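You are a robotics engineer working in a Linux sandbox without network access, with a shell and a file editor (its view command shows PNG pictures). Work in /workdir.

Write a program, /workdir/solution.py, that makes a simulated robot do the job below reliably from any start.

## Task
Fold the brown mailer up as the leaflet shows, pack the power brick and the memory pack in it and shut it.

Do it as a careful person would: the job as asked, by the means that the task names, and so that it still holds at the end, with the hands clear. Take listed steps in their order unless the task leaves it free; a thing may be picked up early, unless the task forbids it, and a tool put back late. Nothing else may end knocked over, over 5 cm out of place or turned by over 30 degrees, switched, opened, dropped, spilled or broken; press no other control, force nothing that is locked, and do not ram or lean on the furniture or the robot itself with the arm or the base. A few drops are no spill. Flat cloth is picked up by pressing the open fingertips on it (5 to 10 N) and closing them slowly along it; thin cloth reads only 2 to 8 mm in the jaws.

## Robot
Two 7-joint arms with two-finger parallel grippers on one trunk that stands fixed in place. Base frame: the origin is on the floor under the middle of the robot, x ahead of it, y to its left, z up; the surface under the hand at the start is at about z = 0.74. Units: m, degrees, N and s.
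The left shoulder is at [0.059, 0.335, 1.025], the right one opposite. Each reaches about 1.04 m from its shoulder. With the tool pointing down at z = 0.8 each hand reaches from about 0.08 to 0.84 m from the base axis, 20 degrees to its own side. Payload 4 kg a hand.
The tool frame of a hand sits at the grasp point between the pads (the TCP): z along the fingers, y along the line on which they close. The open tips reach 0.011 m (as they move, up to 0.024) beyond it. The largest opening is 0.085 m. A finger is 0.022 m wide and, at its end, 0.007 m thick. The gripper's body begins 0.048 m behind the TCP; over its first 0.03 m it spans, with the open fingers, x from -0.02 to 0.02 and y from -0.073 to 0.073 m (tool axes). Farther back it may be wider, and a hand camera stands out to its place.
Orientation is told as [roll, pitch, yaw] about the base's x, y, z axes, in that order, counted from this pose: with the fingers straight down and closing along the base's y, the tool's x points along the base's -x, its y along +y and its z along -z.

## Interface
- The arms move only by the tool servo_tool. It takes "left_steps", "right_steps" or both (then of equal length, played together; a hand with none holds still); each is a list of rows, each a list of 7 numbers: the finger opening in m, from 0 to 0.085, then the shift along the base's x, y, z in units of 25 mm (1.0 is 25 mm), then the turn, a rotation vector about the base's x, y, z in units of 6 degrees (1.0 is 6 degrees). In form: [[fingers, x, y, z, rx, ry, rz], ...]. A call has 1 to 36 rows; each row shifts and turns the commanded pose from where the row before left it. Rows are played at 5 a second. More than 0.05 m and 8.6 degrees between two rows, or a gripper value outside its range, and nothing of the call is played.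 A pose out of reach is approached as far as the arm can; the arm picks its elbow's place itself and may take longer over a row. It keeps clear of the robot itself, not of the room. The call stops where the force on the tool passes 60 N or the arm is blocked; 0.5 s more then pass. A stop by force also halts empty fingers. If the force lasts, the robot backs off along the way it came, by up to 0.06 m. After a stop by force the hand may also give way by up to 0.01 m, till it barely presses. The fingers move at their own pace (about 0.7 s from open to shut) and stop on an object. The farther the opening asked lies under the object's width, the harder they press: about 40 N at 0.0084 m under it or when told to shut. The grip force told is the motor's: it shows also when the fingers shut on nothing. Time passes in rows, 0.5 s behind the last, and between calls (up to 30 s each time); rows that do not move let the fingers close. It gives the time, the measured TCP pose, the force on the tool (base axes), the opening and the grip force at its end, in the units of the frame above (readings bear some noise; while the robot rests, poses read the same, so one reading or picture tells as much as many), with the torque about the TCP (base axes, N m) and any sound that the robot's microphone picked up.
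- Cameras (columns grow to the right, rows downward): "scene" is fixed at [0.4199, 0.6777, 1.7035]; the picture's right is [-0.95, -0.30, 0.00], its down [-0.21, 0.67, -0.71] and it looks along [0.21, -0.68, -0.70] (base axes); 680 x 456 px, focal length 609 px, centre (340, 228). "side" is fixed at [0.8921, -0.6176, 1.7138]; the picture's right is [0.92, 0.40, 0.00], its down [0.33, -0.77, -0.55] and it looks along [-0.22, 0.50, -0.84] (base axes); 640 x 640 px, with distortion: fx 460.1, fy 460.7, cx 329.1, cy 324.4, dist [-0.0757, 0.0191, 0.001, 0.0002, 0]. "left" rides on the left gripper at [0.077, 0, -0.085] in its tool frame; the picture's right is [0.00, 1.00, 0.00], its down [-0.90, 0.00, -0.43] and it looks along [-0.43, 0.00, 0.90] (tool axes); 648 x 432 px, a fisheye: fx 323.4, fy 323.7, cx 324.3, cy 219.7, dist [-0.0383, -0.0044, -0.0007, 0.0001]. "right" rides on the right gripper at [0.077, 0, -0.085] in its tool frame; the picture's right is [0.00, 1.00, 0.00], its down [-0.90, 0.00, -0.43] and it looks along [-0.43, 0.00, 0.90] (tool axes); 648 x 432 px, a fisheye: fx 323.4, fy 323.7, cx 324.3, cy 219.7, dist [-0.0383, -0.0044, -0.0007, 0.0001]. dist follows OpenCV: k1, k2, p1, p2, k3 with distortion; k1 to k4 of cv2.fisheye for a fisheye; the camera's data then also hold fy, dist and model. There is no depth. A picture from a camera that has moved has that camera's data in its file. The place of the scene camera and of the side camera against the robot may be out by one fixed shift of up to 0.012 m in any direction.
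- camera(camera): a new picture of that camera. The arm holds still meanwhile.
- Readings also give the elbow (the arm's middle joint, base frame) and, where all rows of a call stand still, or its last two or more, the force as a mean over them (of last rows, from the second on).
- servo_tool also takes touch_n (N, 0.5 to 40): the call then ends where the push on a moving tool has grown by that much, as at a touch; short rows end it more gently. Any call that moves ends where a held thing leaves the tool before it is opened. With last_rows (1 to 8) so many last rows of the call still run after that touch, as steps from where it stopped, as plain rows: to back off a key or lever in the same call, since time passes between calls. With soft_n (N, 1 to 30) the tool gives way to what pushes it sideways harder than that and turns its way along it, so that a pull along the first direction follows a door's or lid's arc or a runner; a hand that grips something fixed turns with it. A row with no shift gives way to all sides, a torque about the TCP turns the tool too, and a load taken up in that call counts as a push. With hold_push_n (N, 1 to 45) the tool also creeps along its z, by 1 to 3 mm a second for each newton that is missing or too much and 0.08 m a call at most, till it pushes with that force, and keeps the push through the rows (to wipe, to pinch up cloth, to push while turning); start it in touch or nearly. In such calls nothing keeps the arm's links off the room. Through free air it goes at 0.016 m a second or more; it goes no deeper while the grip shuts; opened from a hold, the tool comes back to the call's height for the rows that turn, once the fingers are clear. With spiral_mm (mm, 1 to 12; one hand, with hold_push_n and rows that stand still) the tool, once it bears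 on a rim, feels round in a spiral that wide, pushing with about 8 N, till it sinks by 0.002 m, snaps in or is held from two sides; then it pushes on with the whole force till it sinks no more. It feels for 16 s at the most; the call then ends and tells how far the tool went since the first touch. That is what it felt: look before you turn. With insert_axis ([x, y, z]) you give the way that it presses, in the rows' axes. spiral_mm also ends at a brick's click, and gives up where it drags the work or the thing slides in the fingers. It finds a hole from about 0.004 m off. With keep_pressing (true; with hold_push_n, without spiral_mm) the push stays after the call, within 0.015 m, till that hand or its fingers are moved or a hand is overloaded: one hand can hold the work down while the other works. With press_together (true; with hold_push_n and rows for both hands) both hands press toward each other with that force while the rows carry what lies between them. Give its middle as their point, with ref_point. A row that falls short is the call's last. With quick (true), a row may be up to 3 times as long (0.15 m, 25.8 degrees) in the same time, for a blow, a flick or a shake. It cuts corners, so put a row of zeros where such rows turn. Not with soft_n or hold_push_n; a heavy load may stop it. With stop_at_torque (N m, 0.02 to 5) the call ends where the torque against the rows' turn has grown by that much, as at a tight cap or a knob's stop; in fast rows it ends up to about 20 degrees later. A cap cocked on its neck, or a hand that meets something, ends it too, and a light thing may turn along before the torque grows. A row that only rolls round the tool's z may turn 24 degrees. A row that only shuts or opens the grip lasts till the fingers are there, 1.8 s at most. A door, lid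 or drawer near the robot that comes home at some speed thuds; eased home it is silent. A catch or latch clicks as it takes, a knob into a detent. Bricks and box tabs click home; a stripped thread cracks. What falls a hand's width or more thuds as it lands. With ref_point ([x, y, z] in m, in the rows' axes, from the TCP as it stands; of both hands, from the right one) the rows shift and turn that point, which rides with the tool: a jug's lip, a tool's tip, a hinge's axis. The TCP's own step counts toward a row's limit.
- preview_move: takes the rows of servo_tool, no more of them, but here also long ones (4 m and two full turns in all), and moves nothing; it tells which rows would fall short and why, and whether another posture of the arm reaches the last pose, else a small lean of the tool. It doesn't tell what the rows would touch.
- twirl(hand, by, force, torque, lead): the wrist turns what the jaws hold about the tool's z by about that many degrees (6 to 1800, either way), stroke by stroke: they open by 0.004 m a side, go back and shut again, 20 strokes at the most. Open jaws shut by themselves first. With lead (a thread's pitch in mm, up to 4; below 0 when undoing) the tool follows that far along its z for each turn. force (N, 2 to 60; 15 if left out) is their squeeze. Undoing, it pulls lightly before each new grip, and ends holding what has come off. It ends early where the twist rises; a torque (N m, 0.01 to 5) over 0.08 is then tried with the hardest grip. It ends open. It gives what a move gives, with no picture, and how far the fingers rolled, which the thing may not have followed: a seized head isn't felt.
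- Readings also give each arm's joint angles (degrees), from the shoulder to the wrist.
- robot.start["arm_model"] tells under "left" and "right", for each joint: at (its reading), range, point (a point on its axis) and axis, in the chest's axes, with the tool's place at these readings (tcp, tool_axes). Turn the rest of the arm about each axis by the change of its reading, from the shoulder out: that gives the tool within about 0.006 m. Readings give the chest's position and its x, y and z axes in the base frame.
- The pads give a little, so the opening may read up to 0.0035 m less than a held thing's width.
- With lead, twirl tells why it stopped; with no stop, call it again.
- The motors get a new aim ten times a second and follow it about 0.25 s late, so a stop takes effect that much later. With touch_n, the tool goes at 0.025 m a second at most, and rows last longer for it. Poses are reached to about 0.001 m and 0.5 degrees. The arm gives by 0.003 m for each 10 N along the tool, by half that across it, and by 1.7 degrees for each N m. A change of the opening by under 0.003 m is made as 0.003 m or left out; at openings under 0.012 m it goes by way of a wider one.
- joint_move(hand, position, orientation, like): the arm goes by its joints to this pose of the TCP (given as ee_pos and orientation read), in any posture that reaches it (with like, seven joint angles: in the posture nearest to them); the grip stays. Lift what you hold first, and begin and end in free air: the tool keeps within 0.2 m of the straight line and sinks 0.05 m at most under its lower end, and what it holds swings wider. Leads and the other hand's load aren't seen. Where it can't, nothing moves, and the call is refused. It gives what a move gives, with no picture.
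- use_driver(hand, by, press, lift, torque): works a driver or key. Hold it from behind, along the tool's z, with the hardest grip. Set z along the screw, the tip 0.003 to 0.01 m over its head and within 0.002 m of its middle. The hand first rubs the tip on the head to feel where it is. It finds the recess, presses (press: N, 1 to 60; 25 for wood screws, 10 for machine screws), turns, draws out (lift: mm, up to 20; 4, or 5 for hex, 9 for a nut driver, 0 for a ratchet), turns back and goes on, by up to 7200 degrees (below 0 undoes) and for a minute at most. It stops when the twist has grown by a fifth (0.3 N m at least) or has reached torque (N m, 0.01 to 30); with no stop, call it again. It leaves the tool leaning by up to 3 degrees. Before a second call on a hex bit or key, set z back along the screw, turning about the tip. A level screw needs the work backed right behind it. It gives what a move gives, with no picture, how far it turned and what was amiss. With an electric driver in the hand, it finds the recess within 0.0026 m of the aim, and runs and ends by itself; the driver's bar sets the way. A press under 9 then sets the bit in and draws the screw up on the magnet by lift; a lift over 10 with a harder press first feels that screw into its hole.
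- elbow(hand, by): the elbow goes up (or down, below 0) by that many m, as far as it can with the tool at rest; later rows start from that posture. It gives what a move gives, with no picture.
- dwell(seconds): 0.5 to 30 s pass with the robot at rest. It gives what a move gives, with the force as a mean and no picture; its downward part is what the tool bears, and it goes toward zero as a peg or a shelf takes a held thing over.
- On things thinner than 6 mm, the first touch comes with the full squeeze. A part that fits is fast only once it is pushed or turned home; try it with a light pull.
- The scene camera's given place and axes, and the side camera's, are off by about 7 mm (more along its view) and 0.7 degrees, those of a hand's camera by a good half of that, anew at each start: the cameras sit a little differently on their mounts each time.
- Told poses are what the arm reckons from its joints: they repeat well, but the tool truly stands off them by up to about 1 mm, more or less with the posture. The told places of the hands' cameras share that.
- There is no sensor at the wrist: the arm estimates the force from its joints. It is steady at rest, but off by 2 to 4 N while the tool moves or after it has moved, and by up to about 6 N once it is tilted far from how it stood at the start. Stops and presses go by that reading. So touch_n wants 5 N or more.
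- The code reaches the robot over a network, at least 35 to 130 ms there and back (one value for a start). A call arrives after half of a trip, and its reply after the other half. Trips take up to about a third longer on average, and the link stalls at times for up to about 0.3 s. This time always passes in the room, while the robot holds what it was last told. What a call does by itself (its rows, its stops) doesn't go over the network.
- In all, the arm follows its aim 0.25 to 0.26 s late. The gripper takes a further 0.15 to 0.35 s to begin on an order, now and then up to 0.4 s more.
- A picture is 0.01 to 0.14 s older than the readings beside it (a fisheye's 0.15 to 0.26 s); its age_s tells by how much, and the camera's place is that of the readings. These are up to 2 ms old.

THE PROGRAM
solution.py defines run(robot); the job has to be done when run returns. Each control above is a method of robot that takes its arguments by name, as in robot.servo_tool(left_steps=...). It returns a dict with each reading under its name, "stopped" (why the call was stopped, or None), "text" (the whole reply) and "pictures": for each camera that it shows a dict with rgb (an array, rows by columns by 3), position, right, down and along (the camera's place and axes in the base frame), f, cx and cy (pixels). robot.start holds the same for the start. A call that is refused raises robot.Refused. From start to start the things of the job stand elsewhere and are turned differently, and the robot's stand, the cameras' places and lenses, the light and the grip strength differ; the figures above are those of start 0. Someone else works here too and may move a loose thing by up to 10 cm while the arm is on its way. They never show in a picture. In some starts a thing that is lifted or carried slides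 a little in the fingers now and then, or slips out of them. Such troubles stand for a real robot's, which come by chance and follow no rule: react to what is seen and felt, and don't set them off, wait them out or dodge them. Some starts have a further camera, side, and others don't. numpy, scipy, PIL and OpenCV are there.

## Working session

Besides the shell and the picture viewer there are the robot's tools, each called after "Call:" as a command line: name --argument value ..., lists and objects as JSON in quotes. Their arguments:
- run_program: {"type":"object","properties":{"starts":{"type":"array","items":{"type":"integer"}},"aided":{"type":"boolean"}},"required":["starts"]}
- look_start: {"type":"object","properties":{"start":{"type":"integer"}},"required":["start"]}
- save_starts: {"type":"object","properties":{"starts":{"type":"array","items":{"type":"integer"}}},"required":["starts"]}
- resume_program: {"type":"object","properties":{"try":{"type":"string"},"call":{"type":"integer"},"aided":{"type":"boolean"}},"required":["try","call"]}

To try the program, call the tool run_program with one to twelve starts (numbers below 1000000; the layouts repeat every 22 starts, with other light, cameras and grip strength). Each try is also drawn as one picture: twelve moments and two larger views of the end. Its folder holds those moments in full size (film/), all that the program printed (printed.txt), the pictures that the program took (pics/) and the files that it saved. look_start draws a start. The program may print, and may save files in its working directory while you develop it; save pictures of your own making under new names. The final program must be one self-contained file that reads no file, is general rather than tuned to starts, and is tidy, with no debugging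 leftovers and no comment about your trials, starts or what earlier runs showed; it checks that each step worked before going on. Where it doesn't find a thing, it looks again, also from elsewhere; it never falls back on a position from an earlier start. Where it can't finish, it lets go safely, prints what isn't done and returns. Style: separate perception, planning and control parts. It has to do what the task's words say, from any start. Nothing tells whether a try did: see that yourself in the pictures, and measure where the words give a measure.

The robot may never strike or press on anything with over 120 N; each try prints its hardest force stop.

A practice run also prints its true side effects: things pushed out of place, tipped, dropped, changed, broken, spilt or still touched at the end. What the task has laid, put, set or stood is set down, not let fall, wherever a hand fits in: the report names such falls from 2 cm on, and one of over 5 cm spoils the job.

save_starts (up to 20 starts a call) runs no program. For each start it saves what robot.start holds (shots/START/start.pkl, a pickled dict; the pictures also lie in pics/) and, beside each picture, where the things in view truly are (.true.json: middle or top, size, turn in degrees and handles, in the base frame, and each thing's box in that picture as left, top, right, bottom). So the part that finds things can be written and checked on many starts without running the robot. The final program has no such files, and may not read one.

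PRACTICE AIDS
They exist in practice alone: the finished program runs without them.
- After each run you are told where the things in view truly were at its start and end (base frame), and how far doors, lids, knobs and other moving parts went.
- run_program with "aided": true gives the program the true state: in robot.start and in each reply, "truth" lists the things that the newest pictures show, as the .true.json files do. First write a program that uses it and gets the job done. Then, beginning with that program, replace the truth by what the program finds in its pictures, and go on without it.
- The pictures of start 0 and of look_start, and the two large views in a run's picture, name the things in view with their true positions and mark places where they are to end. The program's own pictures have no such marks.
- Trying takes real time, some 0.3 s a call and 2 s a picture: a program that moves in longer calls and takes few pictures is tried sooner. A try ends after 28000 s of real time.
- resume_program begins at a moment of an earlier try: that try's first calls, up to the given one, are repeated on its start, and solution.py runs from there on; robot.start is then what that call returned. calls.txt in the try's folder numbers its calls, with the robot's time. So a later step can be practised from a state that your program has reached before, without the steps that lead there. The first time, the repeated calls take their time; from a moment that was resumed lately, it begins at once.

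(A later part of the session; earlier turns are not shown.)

```bash
cd /workdir && ls && ls parts dev && wc -l parts/* && cat parts/0_geometry.py
```

```text
dev
parts
parts_bak_054
pics
runs
shots
solution.py
start0
view
dev:
__pycache__
all_find.sh
build.py
cam.py
data.py
dry.py
exp.sh
fake.py
finds.py
geo.py
grid.py
joints.py
kin.py
last.sh
last4.py
lib.py
margins.py
model.py
mont.py
ops.py
ops_bak1.py
plot.py
seg.sh
sheet.py
show.sh
sol.py
summ.py
summary.py
t_find.py
t_find2.py
t_item.py
t_items.py
t_layers.py
t_null.py
t_ref.py
t_ref2.py
t_ref3.py
t_show.py
t_support.py
t_survey.py
tables.json
tail.py

parts:
0_geometry.py
1_perception.py
2_planning.py
3_items.py
4_control.py
5_job.py
  332 parts/0_geometry.py
  489 parts/1_perception.py
  675 parts/2_planning.py
  168 parts/3_items.py
  172 parts/4_control.py
  310 parts/5_job.py
 2146 total
"""Fold the brown mailer, pack the power brick and the memory pack in it and shut it.

Lengths are in millimetres and angles in degrees.  The mailer's own frame has its origin under
the middle of the bottom panel, X along the long side and Y toward the lid.

Parts: geometry (what hands and mailer look like), perception (where things are), planning
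(which paths to take), control (playing them on the robot) and the job that ties them together.
"""
import re
from contextlib import suppress
from functools import partial
from typing import NamedTuple

import cv2
import numpy as np
from scipy import ndimage
from scipy.spatial import cKDTree
from scipy.spatial.transform import Rotation


# ======================================================================================
# Geometry
# ======================================================================================

TABLE_TOP = 740.0
CARD = 2.8
HANDS = ("left", "right")
SIDE = {"left": -1, "right": 1}
OTHER = {"left": "right", "right": "left"}
UP = np.array([0.0, 0.0, 1.0])
TOOL_DOWN = np.diag([-1.0, 1.0, -1.0])


class Trouble(Exception):
    """A step did not go as planned."""


def sin(degrees):
    return np.sin(np.radians(degrees))


def cos(degrees):
    return np.cos(np.radians(degrees))


def wrap(degrees, about=0.0):
    return (degrees - about + 180.0) % 360.0 - 180.0 + about


def bearing(vector):
    return np.degrees(np.arctan2(vector[1], vector[0]))


def rotation(vector):
    """The rotation matrix of a rotation vector given in degrees."""
    return cv2.Rodrigues(np.radians(np.asarray(vector, float)))[0]


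def rotation_between(start, end):
    return Rotation.from_matrix(end @ start.T).as_rotvec(degrees=True)


def fingertip_reach(opening):
    """How far the fingertips stand beyond the tool centre point at this opening."""
    return np.sqrt(57.5 ** 2 - (opening / 2 - 5.7) ** 2) - 33.0


class Pose(NamedTuple):
    """A hand: tool centre point, attitude and jaw opening, in the base frame."""

    point: np.ndarray
    attitude: np.ndarray
    opening: float = 0.0

    def shifted(self, vector):
        return self._replace(point=self.point + vector)

    def raised(self, height):
        return self.shifted(height * UP)

    def backed(self, distance):
        return self.shifted(-distance * self.attitude[:, 2])

    def opened(self, opening):
        return self._replace(opening=opening)


class Frame:
    """A place on the table top."""

    def __init__(self, x, y, yaw):
        self.x, self.y, self.yaw = float(x), float(y), float(yaw)
        self.origin = np.array([self.x, self.y, TABLE_TOP])
        self.axes = rotation(UP * self.yaw)

    def point(self, local):
        return self.origin + self.vector(local)

    def vector(self, local):
        return np.asarray(local, float) @ self.axes.T

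    def local(self, point):
        return (np.asarray(point, float) - self.origin) @ self.axes

    def toward(self, goal, part):
        return Frame(self.x + (goal.x - self.x) * part, self.y + (goal.y - self.y) * part,
                     self.yaw + wrap(goal.yaw - self.yaw) * part)

    def near(self, other, distance, turn):
        return (np.hypot(self.x - other.x, self.y - other.y) <= distance
                and abs(wrap(self.yaw - other.yaw)) <= turn)

    def attitude(self, heading, lean=0.0, toward=None):
        """Fingers down, the camera on the side of `heading`, the wrist leaning `toward`."""
        toward = heading if toward is None else toward
        tilt = rotation([-sin(toward) * lean, cos(toward) * lean, 0])
        return self.axes @ tilt @ rotation(UP * (heading + 180)) @ TOOL_DOWN

    def tip(self, local, attitude, opening=0.0, edge=0.0):
        """The pose that puts the fingertips' middle, or a point `edge` beside it, on `local`."""
        offset = attitude @ [edge, 0, fingertip_reach(opening)]
        return Pose(self.point(local) - offset, attitude, opening)


BASE = Frame(0, 0, 0)


def outward(hand, angle=0.0):
    """A direction in the mailer's frame, given for the right hand and mirrored for the left."""
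    return 90 + SIDE[hand] * (angle - 90)


class Panel(NamedTuple):
    parent: str
    hinge: tuple
    axis: tuple
    outline: np.ndarray


def blank_panels():
    """The panels of the flat blank, each hinged on its parent; folding up counts positive."""
    def symmetric(half):
        return half + [(-x, y) for x, y in half[::-1]]

    corner = [(62 + 25 * cos(a), 285.5 + 25 * sin(a)) for a in (0, 22.5, 45, 67.5, 90)]
    ear = [(100, 64.5), (154, 64.5), (158.2, 70), (158.2, 112.5), (133.7, 126), (100, 128.5)]
    wing = [(92.2, 131.5), (112, 138), (122, 144.5), (132, 154), (141.7, 168), (151, 182),
            (151, 220), (92.2, 241.5)]
    front = [(0, -119.4), (7, -122.3), (10, -129.4), (100, -129.4), (100, -61.4)]
    panels = {
        "bottom": (None, (0, 0), (1, 0), symmetric([(103.3, -61.4), (103.3, 61.4)])),
        "front": ("bottom", (0, -61.4), (-1, 0), symmetric(front)[:-1]),
        "back": ("bottom", (0, 61.4), (1, 0), symmetric([(100, 61.4), (100, 129.5)])),
        "lid": ("back", (0, 129.5), (1, 0), symmetric([(92.2, 129.5), (92.2, 249)])),
        "flap": ("lid", (0, 249), (1, 0), symmetric([(87, 249)] + corner)),
    }
    for hand, side in SIDE.items():
        for name, parent, hinge, outline in (
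            ("front ear", "front", 100, [(x, -y) for x, y in ear]),
            ("back ear", "back", 100, ear),
            ("wing", "lid", 92.2, wing),
            ("outer", "bottom", 103.3, [(103.3, -63), (171.3, -63), (171.3, 63), (103.3, 63)]),
            ("top", f"{hand} outer", 171.3,
             [(171.3, -59.6), (178.3, -59.6), (178.3, 59.6), (171.3, 59.6)]),
            ("inner", f"{hand} top", 178.3,
             [(178.3, -59.6), (245.3, -56.6), (245.3, 56.6), (178.3, 59.6)]),
        ):
            panels[f"{hand} {name}"] = (parent, (side * hinge, 0), (0, -side),
                                        [(side * x, y) for x, y in outline])
    return {name: Panel(parent, hinge, axis, np.array(outline, float))
            for name, (parent, hinge, axis, outline) in panels.items()}


PANELS = blank_panels()


def placement(panel, angles):
    """Rotation and shift that take a panel's middle plane from the flat blank to its place."""
    parent, hinge, axis, _ = PANELS[panel]
    if parent is None:
        return np.eye(3), UP * CARD / 2
    turn, shift = placement(parent, angles)
    fold, pivot = rotation(np.r_[axis, 0] * angles.get(panel, 0.0)), np.r_[hinge, 0]
    return turn @ fold, turn @ (pivot - fold @ pivot) + shift


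def on_panel(panel, angles, x, y, z=0.0):
    turn, shift = placement(panel, angles)
    return turn @ [x, y, z] + shift


def outer_face(panel, angles, x, y):
    """A point on the side of a panel that lay on the table, and that side's normal."""
    turn, shift = placement(panel, angles)
    return turn @ [x, y, -CARD / 2] + shift, -turn[:, 2]


class Mailer(NamedTuple):
    """Where the mailer lies and how far each panel is folded."""

    frame: Frame
    angles: dict

    def angle(self, panel):
        return self.angles.get(panel, 0.0)

    def folded(self, angles):
        return Mailer(self.frame, {**self.angles, **angles})

    def at(self, frame):
        return Mailer(frame, self.angles)

    def outlines(self):
        """Each panel's outline in the base frame."""
        outlines = {}
        for name, panel in PANELS.items():
            turn, shift = placement(name, self.angles)
            outlines[name] = self.frame.point(panel.outline @ turn[:, :2].T + shift)
        return outlines


class Item(NamedTuple):
    """A thing to be packed, where it was last seen, and how far off its middle it is held."""

    name: str
    colour: str
    length: float
    width: float
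    height: float
    frame: Frame = None
    slid: float = 0.0

    def at(self, frame):
        return self._replace(frame=frame)

    def corners(self, z=0.0):
        return self.frame.point([(x * self.length / 2, y * self.width / 2, z)
                                 for x, y in ((1, 1), (-1, 1), (-1, -1), (1, -1))])


BRICK = Item("power brick", "black", 96, 42, 24)
MEMORY = Item("memory pack", "teal", 90, 52, 18)
ITEMS = (MEMORY, BRICK)


class Table(NamedTuple):
    """The free part of the table top: from its front edge to the leaflet, and end to end."""

    front: float
    back: float
    right: float
    left: float


CAMERA_PLACE = np.array([77.0, 0.0, -85.0])
SHOULDER = {hand: np.array([59.0, -335.0 * SIDE[hand], 1025.0]) for hand in HANDS}
WRIST_BEHIND = 286.0


def hand_spheres(pose):
    """Centres and radii of spheres that stand for a hand, its camera and its wrist."""
    half, tip = pose.opening / 2, fingertip_reach(pose.opening)
    spheres = [(0, 0, -70, 26), (0, 0, -115, 40), (0, 0, -180, 42), (0, 0, -250, 42),
               (81, 0, -96, 20)]
    for side in (1, -1):
        spheres += [(x, side * (half + 3.5), tip - z, 4) for x in (-7, 7) for z in (4, 14, 24)]
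        spheres += [(0, side * (half + 15), tip - 48, 15), (0, side * 50, -65, 20)]
    spheres = np.array(spheres)
    return np.c_[pose.point + spheres[:, :3] @ pose.attitude.T, spheres[:, 3]]


def wrist_from_shoulder(hand, pose):
    return pose.backed(WRIST_BEHIND).point - SHOULDER[hand]


class Arm:
    """Kinematics of one arm, for many postures at once."""

    def __init__(self, model, chest, chest_axes):
        self.zero = np.array(model["at"], float)
        self.limits = np.array(model["range"], float)
        self.points = 1000 * (np.array(model["point"]) @ chest_axes + chest)
        self.axes = np.array(model["axis"]) @ chest_axes
        self.axes /= np.linalg.norm(self.axes, axis=1, keepdims=True)
        self.cross = np.cross(np.eye(3), self.axes[:, None])
        self.tool = 1000 * (np.array(model["tcp"]) @ chest_axes + chest)
        self.attitude = (np.array(model["tool_axes"]) @ chest_axes).T

    def forward(self, postures):
        """Tool points, tool attitudes, joint points and joint axes."""
        change = (postures - self.zero)[:, :, None, None]
        turns = np.eye(3) + sin(change) * self.cross + (1 - cos(change)) * (self.cross @ self.cross)
        turn, shift = np.tile(np.eye(3), (len(postures), 1, 1)), np.zeros((len(postures), 3))
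        points, axes = [], []
        for joint, (point, axis) in enumerate(zip(self.points, self.axes)):
            points.append(turn @ point + shift)
            axes.append(turn @ axis)
            turn = turn @ turns[:, joint]
            shift = points[-1] - turn @ point
        return (turn @ self.tool + shift, turn @ self.attitude,
                np.stack(points, 1), np.stack(axes, 1))

    def linearised(self, postures, pose):
        """Jacobians, what is missing to `pose` (a radian counts 300 mm), and joint points."""
        tool, attitude, points, axes = self.forward(postures)
        twist = Rotation.from_matrix(pose.attitude @ attitude.transpose(0, 2, 1)).as_rotvec()
        jacobian = np.concatenate([np.cross(axes, tool[:, None] - points), 300 * axes], 2)
        return jacobian.transpose(0, 2, 1), np.c_[pose.point - tool, 300 * twist], points

    def follow(self, postures, pose, rounds=3):
        """The least joint motion to `pose`, as the servo takes it; also the miss and the joints."""
        for _ in range(rounds):
            jacobian, missing, _ = self.linearised(postures, pose)
            square = jacobian @ jacobian.transpose(0, 2, 1) + 100 * np.eye(6)
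            step = jacobian.transpose(0, 2, 1) @ np.linalg.solve(square, missing[..., None])
            step = np.degrees(step[..., 0])
            step /= np.maximum(1, np.abs(step).max(1, keepdims=True) / 20)
            postures = np.clip(postures + step, *self.limits.T)
        _, missing, points = self.linearised(postures, pose)
        return postures, np.linalg.norm(missing, axis=1), points

    def swivels(self, posture, pose, steps=9):
        """The postures that reach `pose` with the elbow swung to either side, in order."""
        middle = self.follow(np.array([posture], float), pose, 40)[0]
        chains, ends, ways = [middle], np.repeat(middle, 2, 0), None
        for _ in range(steps):
            idle = np.linalg.svd(self.linearised(ends, pose)[0])[2][:, -1]
            ways = idle[:1] * [[1], [-1]] if ways is None else ways
            ways = idle * np.sign(np.sum(idle * ways, 1, keepdims=True))
            ends = self.follow(ends + 18 * ways, pose, 4)[0]
            chains = [ends[:1]] + chains + [ends[1:]]
        return np.vstack(chains)
```

```bash
cd /workdir && cat parts/2_planning.py
```

```text
# ======================================================================================
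# Planning: steps and postures
# ======================================================================================

class Move(NamedTuple):
    """Lead one hand, or both in step, through poses."""

    paths: dict
    stride: float = 40.0
    settle: int = 0
    turn: float = 5.5
    travel: bool = False
    about: float = None


class Press(NamedTuple):
    """Set the shut fingers on the card and leave them pressing."""

    hand: str
    pose: Pose


class Release(NamedTuple):
    """End a Press and lift the hand."""

    hand: str
    height: float


class Gripped(NamedTuple):
    """Check that the jaws stand about this wide."""

    hand: str
    least: float
    most: float


class Wait(NamedTuple):
    seconds: float


class Look(NamedTuple):
    """Check with this hand's camera that what is worked on, or held, is where the plan has it."""

    hand: str
    held: bool = False


def move(hand, *poses, **pace):
    return Move({hand: list(poses)}, **pace)


def travel(hand, *poses, settle=1, about=None):
    """A move through free air; the wrist unwinds to within half a turn of the heading `about`."""
    return Move({hand: list(poses)}, settle=settle, travel=True, about=about)


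def tilt_and_heading(attitude):
    back = -attitude[:, 2]
    lean, toward = np.degrees(np.arccos(np.clip(back[2], -1, 1))), bearing(back)
    tilt = np.array([-sin(toward) * lean, cos(toward) * lean, 0])
    return np.r_[tilt[:2], bearing((rotation(tilt).T @ attitude)[:, 0])]


def attitude_from(tilt_x, tilt_y, heading):
    return rotation([tilt_x, tilt_y, 0]) @ rotation(UP * (heading + 180)) @ TOOL_DOWN


def rows_of(step, poses, headings):
    """The pose of each moving hand in every row of a Move; `headings` count whole turns too."""
    rows = {hand: [] for hand in step.paths}
    poses, headings = dict(poses), dict(headings)
    for goals in zip(*step.paths.values()):
        legs, count = {}, 1
        for hand, goal in zip(step.paths, goals):
            start, end = tilt_and_heading(poses[hand].attitude), tilt_and_heading(goal.attitude)
            about = 40 * SIDE[hand] if step.about is None else step.about
            start[2] = wrap(start[2], headings[hand])
            end[2] = wrap(end[2], about if step.travel else start[2])
            legs[hand] = (poses[hand].point, start, goal, end)
            count = max(count, np.linalg.norm(goal.point - poses[hand].point) / step.stride,
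                        np.linalg.norm(end - start) / step.turn)
            poses[hand], headings[hand] = goal, end[2]
        for hand, (point, start, goal, end) in legs.items():
            for part in np.linspace(0, 1, int(np.ceil(count - 1e-6)) + 1)[1:]:
                rows[hand].append(Pose(point + (goal.point - point) * part,
                                       attitude_from(*start + (end - start) * part), goal.opening))
    return rows, headings


def route(steps, hand, pose, heading):
    """All poses that one hand passes in a plan."""
    passed = [pose]
    for step in steps:
        if isinstance(step, Move) and hand in step.paths:
            alone = step._replace(paths={hand: step.paths[hand]}, stride=40.0, turn=7.5)
            rows, headings = rows_of(alone, {hand: passed[-1]}, {hand: heading})
            passed += rows[hand]
            heading = headings[hand]
        elif isinstance(step, Release) and step.hand == hand:
            passed.append(passed[-1].raised(step.height))
    return passed


USUAL_POSTURE = [-18, 17, -24, 97, 7, 68, -8]
STAND_POST = np.array([-60.0, 0.0])
GOOD_MARGIN = 40.0


def room_to_wall(points, wall):
    """The gap between the arm round these points and the wall at the table's right end."""
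    return points[..., 1] - wall - 62


def posture_margins(arm, hand, postures, poses, table):
    """How much room, in mm or its like, the arm keeps if it runs the poses from each posture."""
    margin = np.full(len(postures), np.inf)
    for pose in poses:
        postures, miss, joints = arm.follow(postures, pose)
        elbow, wrist = joints[:, 3], joints[:, 5]
        links = np.concatenate([np.linspace(joints[:, 1], elbow, 5), np.linspace(elbow, wrist, 5)])
        margin = np.minimum.reduce([
            margin,
            100 - 40 * miss,
            4 * np.minimum(postures - arm.limits[:, 0], arm.limits[:, 1] - postures).min(1),
            45 + 1.5 * np.abs(postures[:, 5]),
            room_to_wall(links, table.right).min(0),
            700 - elbow[:, 1],
            15 - 0.25 * SIDE[hand] * elbow[:, 1],
            elbow[:, 2] - TABLE_TOP - 200,
            np.linalg.norm(links[:, :, :2] - STAND_POST, axis=2).min(0) - 90,
        ])
    return margin


def rows_clear_of_wall(arm, posture, poses, wall):
    """How many of the poses the arm can run before its elbow has to be drawn in."""
    postures = np.array([posture], float)
    least = min(25, room_to_wall(arm.forward(postures)[2][0, 3], wall) - 1)
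    for count, pose in enumerate(poses):
        postures, _, joints = arm.follow(postures, pose)
        if room_to_wall(joints[0, 3], wall) < least:
            return count
    return len(poses)


def choose_posture(arm, hand, present, poses, table):
    """The posture to start from (None: the present one will do) and the margin it keeps."""
    postures = np.vstack([[present], arm.swivels(USUAL_POSTURE, poses[0])])
    margins = posture_margins(arm, hand, postures, poses, table)
    if margins[0] >= min(GOOD_MARGIN, margins.max() - 10):
        return None, margins[0]
    best = np.argmax(np.minimum(margins, 2 * GOOD_MARGIN)
                     - 0.1 * np.abs(postures - present).max(1))
    return postures[best], margins[best]


# ======================================================================================
# Planning: views
# ======================================================================================

def camera_at(x, y, height, heading, lean, toward):
    attitude = BASE.attitude(heading, lean, toward)
    return Pose(BASE.point([x, y, height]) - attitude @ CAMERA_PLACE, attitude)


def middle_of(mailer):
    corners = np.vstack(list(mailer.outlines().values()))
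    return (corners.min(0) + corners.max(0))[:2] / 2


def watch_pose(hand, middle, lean=22):
    """Where a hand waits between steps: out of the way, with its camera on the mailer."""
    x, y = np.clip(middle, (470, -10), (590, 80))
    return camera_at(x - 20, y - 230 * SIDE[hand], 400, 0, lean, 180)


def way_out(hand, pose, mailer):
    """Poses that take a low hand clear of the standing lid, on its way to where it waits."""
    if mailer is None or pose.point[2] > TABLE_TOP + 320:
        return []
    x, y, z = mailer.frame.local(pose.point)
    if mailer.angle("back") > 20 and abs(wrap(mailer.frame.yaw + 90)) < 45:
        x = SIDE[hand] * max(SIDE[hand] * x, 230)
    return [pose._replace(point=mailer.frame.point((x, y, max(z, 190))))]


def search_poses(hand):
    """Views of the far and outer parts of the table."""
    return [camera_at(640, -300 * SIDE[hand], 420, 0, 38, 180)]


def calibration_poses(hand, middle):
    """Views of the flat blank from round about, which show how the camera sits on the hand."""
    (x, y), side = np.clip(middle, (450, -100), (620, 150)), SIDE[hand]
    return [camera_at(x, y - 70 * side, 380, 90 * side, 15, -90 * side),
            camera_at(x - 130, y - 70 * side, 340, 170 * side, 0, 0),
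            camera_at(x - 20, y - 170 * side, 320, -80 * side, 0, 0)]


# ======================================================================================
# Planning: sliding the flat blank between two fingertips
# ======================================================================================

BLANK_MIDDLE = np.array([0.0, 60.0, 0.0])
SIDE_NOOK, LID_NOOK = np.array([158.2, 63.0]), np.array([87.0, 249.0])
NOOK_PAIRS = [((SIDE_NOOK, (side, 1)), (SIDE_NOOK, (-side, -1))) for side in (1, -1)] + [
    ((LID_NOOK, (side, 1)), (SIDE_NOOK, (-side, -1))) for side in (1, -1)]


def overhang_frame(table):
    """The front wall stands out over the table's edge, so that a finger gets under it."""
    return Frame(table.front + 92, 40, -90)


def sideways_frame(table):
    """The lid points to the left, where the left hand gets under it."""
    return Frame(table.front + 180, 0, 0)


def packing_frame(table):
    """Both hands reach the box and its standing lid."""
    return Frame(min(max(550, table.front + 100), table.back - 220), 35, -90)


def work_frame(table):
    """The right arm has room to get under the side wall."""
    frame = packing_frame(table)
    return Frame(frame.x, max(frame.y, table.right + 660), frame.yaw)


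def nook_pose(hand, frame, nook, heading=0, play=0, z=0):
    """Shut fingers in an inward corner of the blank's outline; far out, they lean over it."""
    corner, signs = nook
    place, inward = (*(corner + play) * signs, z), -np.array([*signs, 0])
    reach = np.linalg.norm((frame.point(place) - SHOULDER[hand])[:2])
    attitude = frame.attitude(heading, np.interp(reach, (630, 760), (0, 26)), bearing(inward))
    to_corner = np.sign(frame.vector(inward) @ attitude) * (11, 7, 0)
    return frame.tip(place, attitude).shifted(-attitude @ to_corner)


def slide_frame(start, goal, detour, shift_part, turn_part):
    """Part of the way, with the blank's middle bowed away from the robot by up to `detour`."""
    first, last = start.point(BLANK_MIDDLE), goal.point(BLANK_MIDDLE)
    turned = Frame(0, 0, start.toward(goal, turn_part).yaw)
    x, y, _ = first + (last - first) * shift_part - turned.vector(BLANK_MIDDLE)
    return Frame(x + detour * sin(180 * shift_part), y, turned.yaw)


def nooks_usable(frame, nooks, table):
    poses = [nook_pose(hand, frame, nooks[hand]) for hand in HANDS]
    left, right = (pose.point for pose in poses)
    reach = [np.linalg.norm(wrist_from_shoulder(*pair)) for pair in zip(HANDS, poses)]
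    return (left[1] - right[1] > 100 and 290 < min(reach) and max(reach) < 695
            and min(left[0], right[0]) > table.front + 4 and right[1] > table.right + 130)


def plan_slide(start, goal, table):
    for detour in (0, 35, 70, 110):
        strokes = fewest_strokes(start, goal, detour, table)
        if strokes:
            return strokes
    raise Trouble("the blank is out of reach")


def fewest_strokes(start, goal, detour, table, cells=12):
    """The strokes from `start` to `goal`, each as (nooks, frames on the way); None if none do.

    The search runs on a grid of how much of the shift and of the turn is done.
    """
    choices = [dict(zip(HANDS, pair[::order])) for pair in NOOK_PAIRS for order in (1, -1)]
    outline = np.vstack([panel.outline for panel in PANELS.values()])
    outline = np.c_[outline, np.zeros(len(outline))]
    deepest = max(table.back - 20, start.point(outline)[:, 0].max() + 3)
    parts = np.linspace(0, 1, cells + 1)
    frames = [[slide_frame(start, goal, detour, a, b) for b in parts] for a in parts]
    clear = np.array([[frame.point(outline)[:, 0].max() < deepest for frame in row] for row in frames])
    usable = [clear & [[nooks_usable(frame, nooks, table) for frame in row] for row in frames]
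              for nooks in choices]
    best = {(0, 0): (0.0, [])}
    nodes = list(np.ndindex(cells + 1, cells + 1))
    for node in nodes:
        for index, nooks in enumerate(choices):
            if node not in best or not usable[index][node]:
                continue
            precise = all(corner is SIDE_NOOK for corner, _ in nooks.values())
            for end in nodes:
                cost = best[node][0] + (1.0 if precise else 1.2) + 0.05 * (2 - sum(end) / cells)
                if end[0] < node[0] or end[1] < node[1] or cost >= best.get(end, (np.inf,))[0]:
                    continue
                line = np.linspace(node, end, cells + 1)
                if usable[index][tuple(np.rint(line).astype(int).T)].all():
                    best[end] = (cost, best[node][1] + [(nooks, line / cells)])
    if (cells, cells) not in best:
        return None
    return [(nooks, [slide_frame(start, goal, detour, *part) for part in line])
            for nooks, line in best[cells, cells][1]]


def plan_stroke(mailer, nooks, frames):
    halfway = frames[len(frames) // 2]
    headings = {}
    for hand, nook in nooks.items():
        easy = bearing(wrist_from_shoulder(hand, nook_pose(hand, halfway, nook)))
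        headings[hand] = 90 * round((easy - 30 * SIDE[hand] - halfway.yaw) / 90)

    def both(*places):
        return {hand: [nook_pose(hand, frame, nook, headings[hand], play, z)
                       for frame, play, z in places] for hand, nook in nooks.items()}

    first, last, low = mailer.frame, frames[-1], -1.2
    return [Move(both((first, 8, 130), (first, 8, 8)), settle=1, travel=True),
            Move(both((first, 8, low), (first, 1.2, low)), stride=5),
            Move(both(*[(frame, 1.2, low) for frame in frames]), stride=12, turn=3, settle=1),
            Move(both((last, 6, low), (last, 6, 40), (last, 6, 130)), stride=25)]


# ======================================================================================
# Planning: folds
# ======================================================================================

def hold_down(mailer, hand, x, y, attitude, z=None, above=130):
    """Steps that pin the mailer to the table; by default on a panel that lies flat."""
    if z is None:
        z = 3 + 11 * abs(attitude[2, 0]) + 7 * abs(attitude[2, 1])
    pose = mailer.frame.tip((x, y, z), attitude)
    return [travel(hand, pose.raised(above), pose.raised(12)), Press(hand, pose)]


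def against(frame, attitude, point, normal, depth=0):
    """Shut fingers touching a face from outside, with their end or with its last `depth` mm."""
    corners = [(x, y, -z) for x in (-11, 11) for y in (-7, 7) for z in (0, depth)]
    standoff = -(np.array(corners) @ attitude.T @ frame.vector(normal)).min()
    return frame.tip(point + normal * standoff, attitude)


def scheduled(table, angle):
    """The row of a table for an angle between those in its first column."""
    columns = np.array(table, float).T
    return [np.interp(angle, columns[0], column) for column in columns[1:]]


HALF_RAISED = 35


def plan_front_wall(mailer):
    """The right finger lifts the overhanging wall and folds it well past upright."""
    frame, x = mailer.frame, 28

    def lifting(angle):
        lean = np.interp(angle, (30, 90), (35, 45))
        if angle < 90 - lean:
            point = on_panel("front", {"front": angle}, x, -129.4, -1.4)
            point = point + 22 * np.array([0, sin(lean), -cos(lean)])
        else:
            radius = np.interp(angle, (50, 100), (46, 50))
            point = on_panel("front", {"front": angle}, x, -61.4 - radius, -1.4)
        return frame.tip(point, frame.attitude(270, lean), edge=-11)

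    start = 40 if mailer.angle("front") > HALF_RAISED else -6
    outside = lifting(start).shifted(frame.vector([0, -22, 0]))
< truncated lines 364-377 >
..., 270)
    return Pose(edge + tipping @ (point - edge) + lift * UP, tipping @ attitude, opening)


def take_wall(mailer, hand):
    return [travel(hand, wall_grip(mailer, hand, 200, 45), wall_grip(mailer, hand, 125, 45)),
            move(hand, wall_grip(mailer, hand, opening=45), stride=20),
            move(hand, wall_grip(mailer, hand), settle=4), Gripped(hand, 1, 7)]


def leave_wall(mailer, hand):
    return [move(hand, wall_grip(mailer, hand), stride=10, turn=3),
            move(hand, wall_grip(mailer, hand, opening=45), settle=3),
            move(hand, wall_grip(mailer, hand, 125, 45))]


def plan_carry(mailer, goal):
    """Slide and turn the mailer by its front wall."""
    way = [mailer.at(mailer.frame.toward(goal, part)) for part in np.linspace(0, 1, 7)]
    return [*take_wall(mailer, "right"),
            move("right", *[wall_grip(on_way, "right", lift=1.5) for on_way in way],
                 stride=20, turn=5, settle=1),
            *leave_wall(way[-1], "right"), move("right", wall_grip(way[-1], "right", 200, 45))]


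SCOOP_LEAN = 55
SCOOP_HEIGHT = 1.5 + 22 * sin(SCOOP_LEAN)


def plan_back_wall(mailer):
    """The right hand tips the lid up, the left finger gets under the flap and swings it over."""
    frame = mailer.frame
    attitude = frame.attitude(270, SCOOP_LEAN, 90)

    def scoop(y, z):
        return frame.tip((40, y, z), attitude, edge=11)

    def swinging(angle):
        x, y, depth = scheduled([(5, 40, 289, 26), (50, -40, 275, 36)], angle)
        return against(frame, attitude, *outer_face("flap", {"back": angle}, x, y), depth)

    tipped = wall_grip(mailer, "right", lift=2, tilt=15)
    return [*take_wall(mailer, "right"), move("right", tipped, turn=5),
            travel("left", scoop(345, 170), scoop(345, 60)),
            move("left", scoop(340, SCOOP_HEIGHT), scoop(289, SCOOP_HEIGHT), stride=20),
            *leave_wall(mailer, "right"),
            *hold_down(mailer, "right", -142, -20, frame.attitude(180, 48), above=90),
            move("left", *map(swinging, np.linspace(8, 146, 20)), stride=30), Wait(5),
            move("left", *map(swinging, np.linspace(146, 62, 11)), stride=35),
            move("left", swinging(62).backed(70)), Release("right", 130)]


EAR_ATTITUDES = {
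    "back": [(0, 180, 54, 4), (45, 180, 54, 0), (90, 180, 50, -5), (120, 180, 30, -35),
             (150, 180, 30, -60)],
    "front": [(0, 90, 36, -14), (45, 80, 38, -5), (90, 65, 38, 0), (120, 55, 25, 0),
              (150, 70, 8, 0)],
}


EAR_SQUARE = 72


def plan_ears(mailer, hand, overfold=150):
    """One finger sweeps the ears on its side inward, far enough for them to rest square."""
    frame, side, other = mailer.frame, SIDE[hand], OTHER[hand]
    steps = [*hold_down(mailer, other, -55 * side, -5, frame.attitude(outward(other), 18)),
             Look(hand)]
    for wall, end in (("back", 1), ("front", -1)):
        ear = f"{hand} {wall} ear"
        if mailer.angle(ear) >= EAR_SQUARE:
            continue

        def sweeping(angle, gap=0):
            y = end * (61.4 + np.interp(angle, (0, 90), (15, 18)))
            point, normal = outer_face(ear, {**mailer.angles, ear: angle}, 145 * side, y)
            heading, lean, toward = scheduled(EAR_ATTITUDES[wall], angle)
            attitude = frame.attitude(outward(hand, heading), lean, outward(hand, toward))
            return against(frame, attitude, point + gap * normal, normal)

        behind = sweeping(0, 20)
        steps += [travel(hand, behind.shifted(frame.vector([50 * side, 0, 75])),
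                         behind.shifted(frame.vector([30 * side, 0, 20])), behind),
                  move(hand, *map(sweeping, np.linspace(0, overfold, 17)), stride=12), Wait(4),
                  move(hand, *map(sweeping, np.linspace(overfold, 70, 9)), stride=15),
                  move(hand, sweeping(70).backed(100))]
    return steps + [Release(other, 130)]


def plan_outer_wall(mailer, hand):
    """The other hand tips this side up, and a finger gets under it and raises it."""
    frame, side, other = mailer.frame, SIDE[hand], OTHER[hand]
    attitude = frame.attitude(outward(other), SCOOP_LEAN, outward(hand))
    pivot = 103 if mailer.angle(f"{other} outer") > 20 else 245

    def scoop(x, z):
        return frame.tip((side * x, 0, z), attitude, edge=11)

    def raising(angle):
        x, depth = scheduled([(7, 224, 26), (50, 215, 36)], angle)
        face = outer_face(f"{hand} inner", {f"{hand} outer": angle}, side * x, 0)
        return against(frame, attitude, *face, depth)

    tipped = wall_grip(mailer, other, lift=2, tilt=side * np.degrees(55 / (245 + pivot)),
                       pivot=pivot)
    return [*take_wall(mailer, other), move(other, tipped, turn=5),
            travel(hand, scoop(285, 120), scoop(275, 60)),
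            move(hand, scoop(270, SCOOP_HEIGHT), scoop(224, SCOOP_HEIGHT), stride=20),
            move(other, wall_grip(mailer, other), stride=10, turn=3),
            *leave_wall(mailer.folded({"front": 89}), other),
            *hold_down(mailer, other, 10 * side, -5, frame.attitude(outward(other), 8), above=120),
            move(hand, *map(raising, np.linspace(10, 92, 13)), stride=25), Wait(4),
            move(hand, *map(raising, np.linspace(92, 36, 7)), stride=30),
            move(hand, raising(36).backed(60)), Release(other, 130)]


def plan_brace(mailer, hand):
    """Two fingertips land on the ears of one side and draw front and back wall upright.

    The first pull eases the folds, so that the second can land on the ears' level parts.
    """
    frame = mailer.frame

    def on_ears(walls, inset, depth):
        rear = on_panel("back", {"back": walls[1]}, 0, 126.4, inset)[1:]
        fore = on_panel("front", {"front": walls[0]}, 0, -126.4, inset)[1:]
        y, z = (rear + fore) / 2
        attitude = frame.attitude(outward(hand), bearing(rear - fore), 270)
        opening = min(85, np.linalg.norm(rear - fore) - 14)
        return frame.tip((101 * SIDE[hand], y, z - depth), attitude, opening)

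    def pull(start, inset):
        return [travel(hand, on_ears(start, inset, -12), settle=4),
                move(hand, on_ears(start, inset, 11), stride=6, settle=2),
                *[move(hand, on_ears(walls, inset, 11), settle=1)
                  for walls in np.linspace(start, (91, 91), 6)[1:]]]

    start = (mailer.angle("front"), mailer.angle("back"))
    return [travel(hand, on_ears(start, 29, -50)), *pull(start, 29), Wait(5),
            move(hand, on_ears((91, 91), 29, -15), stride=8), *pull((80, 80), 23)]


def plan_inner_wall(mailer, hand):
    """Open jaws roll the inner wall over the ears and pinch it home; a press seats its tabs."""
    frame, side, other = mailer.frame, SIDE[hand], OTHER[hand]

    def jaws(x, z, opening, lean=0.0):
        """The inner finger's gripping edge at (x, z)."""
        middle = (side * (x + opening / 2 * cos(lean)), -8, z - opening / 2 * sin(lean))
        return frame.tip(middle, frame.attitude(270, lean, outward(hand)), opening)

    def knuckling(x, z, lean):
        """The back of the inner finger at (x, z)."""
        return jaws(x + 7 * cos(lean), z - 7 * sin(lean), 56, lean)

    def raising(angle):
        """While the wall lies flatter than the finger, its free edge bears on the finger."""
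        slope = max(angle, 68)
        return knuckling(103.3 + 142 * cos(angle) - 20 * cos(slope) + 1.4 * sin(angle),
                         1.4 + 142 * sin(angle) - 20 * sin(slope) - 1.4 * cos(angle), 22)

    def tipping(angle):
        radius = np.interp(angle, (0, 90), (52, 50))
        return knuckling(103.3 - radius * sin(angle) + 1.4 * cos(angle),
                         69.4 + radius * cos(angle) + 1.4 * sin(angle),
                         np.interp(angle, (0, 75), (22, 6)))

    def shoving(angle, gap=0):
        """The outer finger's gripping edge on the outer wall, the bent part between the jaws."""
        (x, _, z), normal = outer_face("right outer", {"right outer": angle}, 153, 0)
        lean = max(90 - angle, 22)
        return jaws(x + gap * normal[0] - 85 * cos(lean), z + gap * normal[2] + 85 * sin(lean),
                    85, lean)

    def lowering(angle, radius):
        x = 96.4 - radius * cos(angle) - 1.4 * sin(angle)
        z = 68.4 - radius * sin(angle) + 1.4 * cos(angle)
        opening = min(56, np.interp(angle, (0, 60), (114, 105.5)) - x)
        return jaws(x, z, opening, np.interp(angle, (0, 50), (6, 0)))

    def pinching(opening):
        return jaws(104.7 - max(opening, 10), 13, max(opening, 10)).opened(opening)

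    def seating(z):
        return frame.tip((97 * side, -8, z), frame.attitude(270))

    outer = mailer.angle(f"{hand} outer")
    steps = [*hold_down(mailer, other, -58 * side, -8, frame.attitude(outward(other), 7)), Look(hand)]
    if mailer.angle(f"{hand} top") + mailer.angle(f"{hand} inner") < 60:
        start, level = min(60, outer - 5), tipping(90)
        steps += [travel(hand, raising(start).shifted(frame.vector([30 * side, 0, 80])),
                         raising(start).shifted(frame.vector([15 * side, 0, 5]))),
                  move(hand, *map(raising, np.linspace(start, 90, 6)),
                       *map(tipping, range(15, 76, 15)), stride=12, settle=1),
                  move(hand, tipping(75).shifted(frame.vector([3 * side, 0, 0])), settle=1)]
    else:
        astride, level = shoving(outer, 6), jaws(53, 76, 56, 20)
        steps += [travel(hand, astride.backed(60).raised(70), astride.backed(60), settle=3),
                  move(hand, astride, *map(shoving, np.linspace(outer, 90, 6)), stride=10, settle=1),
                  move(hand, level, settle=3)]
    if min(mailer.angle("front"), mailer.angle("back")) < 86:
        steps += [Release(other, 100), *plan_brace(mailer, other)]
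    downward = ((12, 40), (24, 41), (36, 43), (48, 46), (56, 50), (62, 55), (68, 59))
    return steps + [
        move(hand, level, *[lowering(*place) for place in downward[:-1]], stride=6),
        move(hand, lowering(*downward[-1]), stride=6, settle=1),
        move(hand, *[pinching(opening) for opening in np.repeat((26, 21, 16, 11, 0), 2)], settle=3),
        move(hand, pinching(0).opened(30), settle=4), move(hand, pinching(0).opened(30).backed(85)),
        travel(hand, seating(90), settle=3), travel(hand, seating(76)),
        move(hand, seating(62), seating(56), stride=5, settle=3), move(hand, seating(130)),
        Release(other, 130)]


WING_ATTITUDES = [(0, 90, 35, 10), (45, 60, 35, -10), (90, 10, 35, -40), (130, -20, 38, -65),
                  (165, -20, 42, -80)]


def plan_wing(mailer, hand):
    """One finger sweeps a wing of the standing lid inward, far enough for it to rest square."""
    frame, side, other = mailer.frame, SIDE[hand], OTHER[hand]
    wing = f"{hand} wing"
    overfold = 163 if mailer.angle(wing) < 70 else 167

    def sweeping(angle, gap=0):
        x = side * (92.2 + np.interp(angle, (90, 165), (42, 46)))
        point, normal = outer_face(wing, {**mailer.angles, wing: angle}, x, 181.5)
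        heading, lean, toward = scheduled(WING_ATTITUDES, angle)
        attitude = frame.attitude(outward(hand, heading), lean, outward(hand, toward))
        return against(frame, attitude, point + gap * normal, normal, 14)

    start = max(0, min(60, mailer.angle(wing) - 20))
    behind = sweeping(start, 15)
    holding = frame.attitude(outward(other), 20, outward(other, -25))
    return [*hold_down(mailer, other, -55 * side, -63, holding, z=69.4, above=90), Look(hand),
            travel(hand, behind.shifted(frame.vector([80 * side, 0, 50])),
                   behind.shifted(frame.vector([40 * side, 0, 0])), behind),
            move(hand, *map(sweeping, np.linspace(start, overfold, 17)), stride=12), Wait(4),
            move(hand, *map(sweeping, np.linspace(overfold, 72, 9)), stride=15),
            move(hand, sweeping(72).backed(100)), Release(other, 100)]


def hold_side_wall(mailer):
    attitude = mailer.frame.attitude(180, 24)
    return [*hold_down(mailer, "left", -109.6, -15, attitude, z=68.5, above=70), Look("right")]


def plan_flap(mailer):
    """A fingertip on the flap's free edge buckles it forward while the lid stays up."""
    frame, lid = mailer.frame, mailer.angle("lid")

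    def on_edge(lean_of_lid, angle, z):
        angles = {**mailer.angles, "lid": lid + lean_of_lid, "flap": angle}
        point = on_panel("flap", angles, 15, 310.5, np.interp(angle, (12, 45), (1.4, -1.4)))
        attitude = frame.attitude(270, np.interp(angle, (0, 108), (12, 18)))
        return frame.tip(point + z * UP, attitude, edge=np.interp(angle, (0, 108), (0, -1)))

    start = mailer.angle("flap")
    buckling = [(5, 4, -4), (3, 12, -8), (2, 18, -11), (1, 26, -12), (0, 40, -7), (0, 55, -3),
                (0, 70, -2), (0, 85, -2), (0, 97, -2), (0, 108, -2)]
    if start > 12:
        buckling = [(0, angle, -3) for angle in np.linspace(start, 108, 9)]
    over = on_edge(0, start, 22)
    return [*hold_side_wall(mailer),
            travel("right", over.shifted(frame.vector([115, -70, 8])), over, on_edge(0, start, 8)),
            move("right", on_edge(0, start, -3), stride=4, settle=1),
            move("right", *[on_edge(*place) for place in buckling], stride=4), Wait(3),
            move("right", *[on_edge(0, angle, 1) for angle in np.linspace(108, 52, 6)], stride=10),
            move("right", on_edge(0, 52, 1).backed(40)), Release("left", 100)]


def plan_lid(mailer, opening=50, radius=37):
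    """The front finger keeps the flap tucked while the rear one brings the lid down."""
    frame = mailer.frame

    def across(lean):
        return np.array([0, cos(lean), sin(lean)])

    def front_finger_at(point, lean):
        return frame.tip(point + across(lean) * opening / 2, frame.attitude(0, lean, 270), opening)

    def on_flap(lid, flap, gap=0):
        lean = np.interp(lid, (10, 68), (8, 25))
        point, normal = outer_face("flap", {"back": 90, "lid": lid, "flap": flap}, 0, 249 + radius)
        return front_finger_at(point + normal * (gap + max(0, 7 * across(lean) @ normal)), lean)

    def on_lid(y, z, lean):
        return front_finger_at([0, y, z] - opening * across(lean), lean)

    lid, flap = mailer.angle("lid") + mailer.angle("back") - 90, mailer.angle("flap") - 5
    above = on_flap(lid, flap, 25)
    return [*hold_side_wall(mailer),
            travel("right", above.shifted(frame.vector([115, -50, 25])),
                   above.shifted(frame.vector([0, -25, 15])), above, on_flap(lid, flap, 6)),
            move("right", *[on_flap(lid, angle) for angle in np.linspace(flap, 105, 5)],
                 *[on_flap(angle, 111) for angle in np.linspace(min(lid + 6, 55), 63, 9)],
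                 on_flap(68, 108), stride=6, settle=1),
            move("right", on_lid(-18, 96, 22), on_lid(-30, 93, 16), on_lid(-34, 82, 12),
                 on_lid(-36, 66, 8), stride=6), Wait(4),
            move("right", on_lid(-36, 90, 8), on_lid(-36, 190, 8), stride=20), Release("left", 100)]
```

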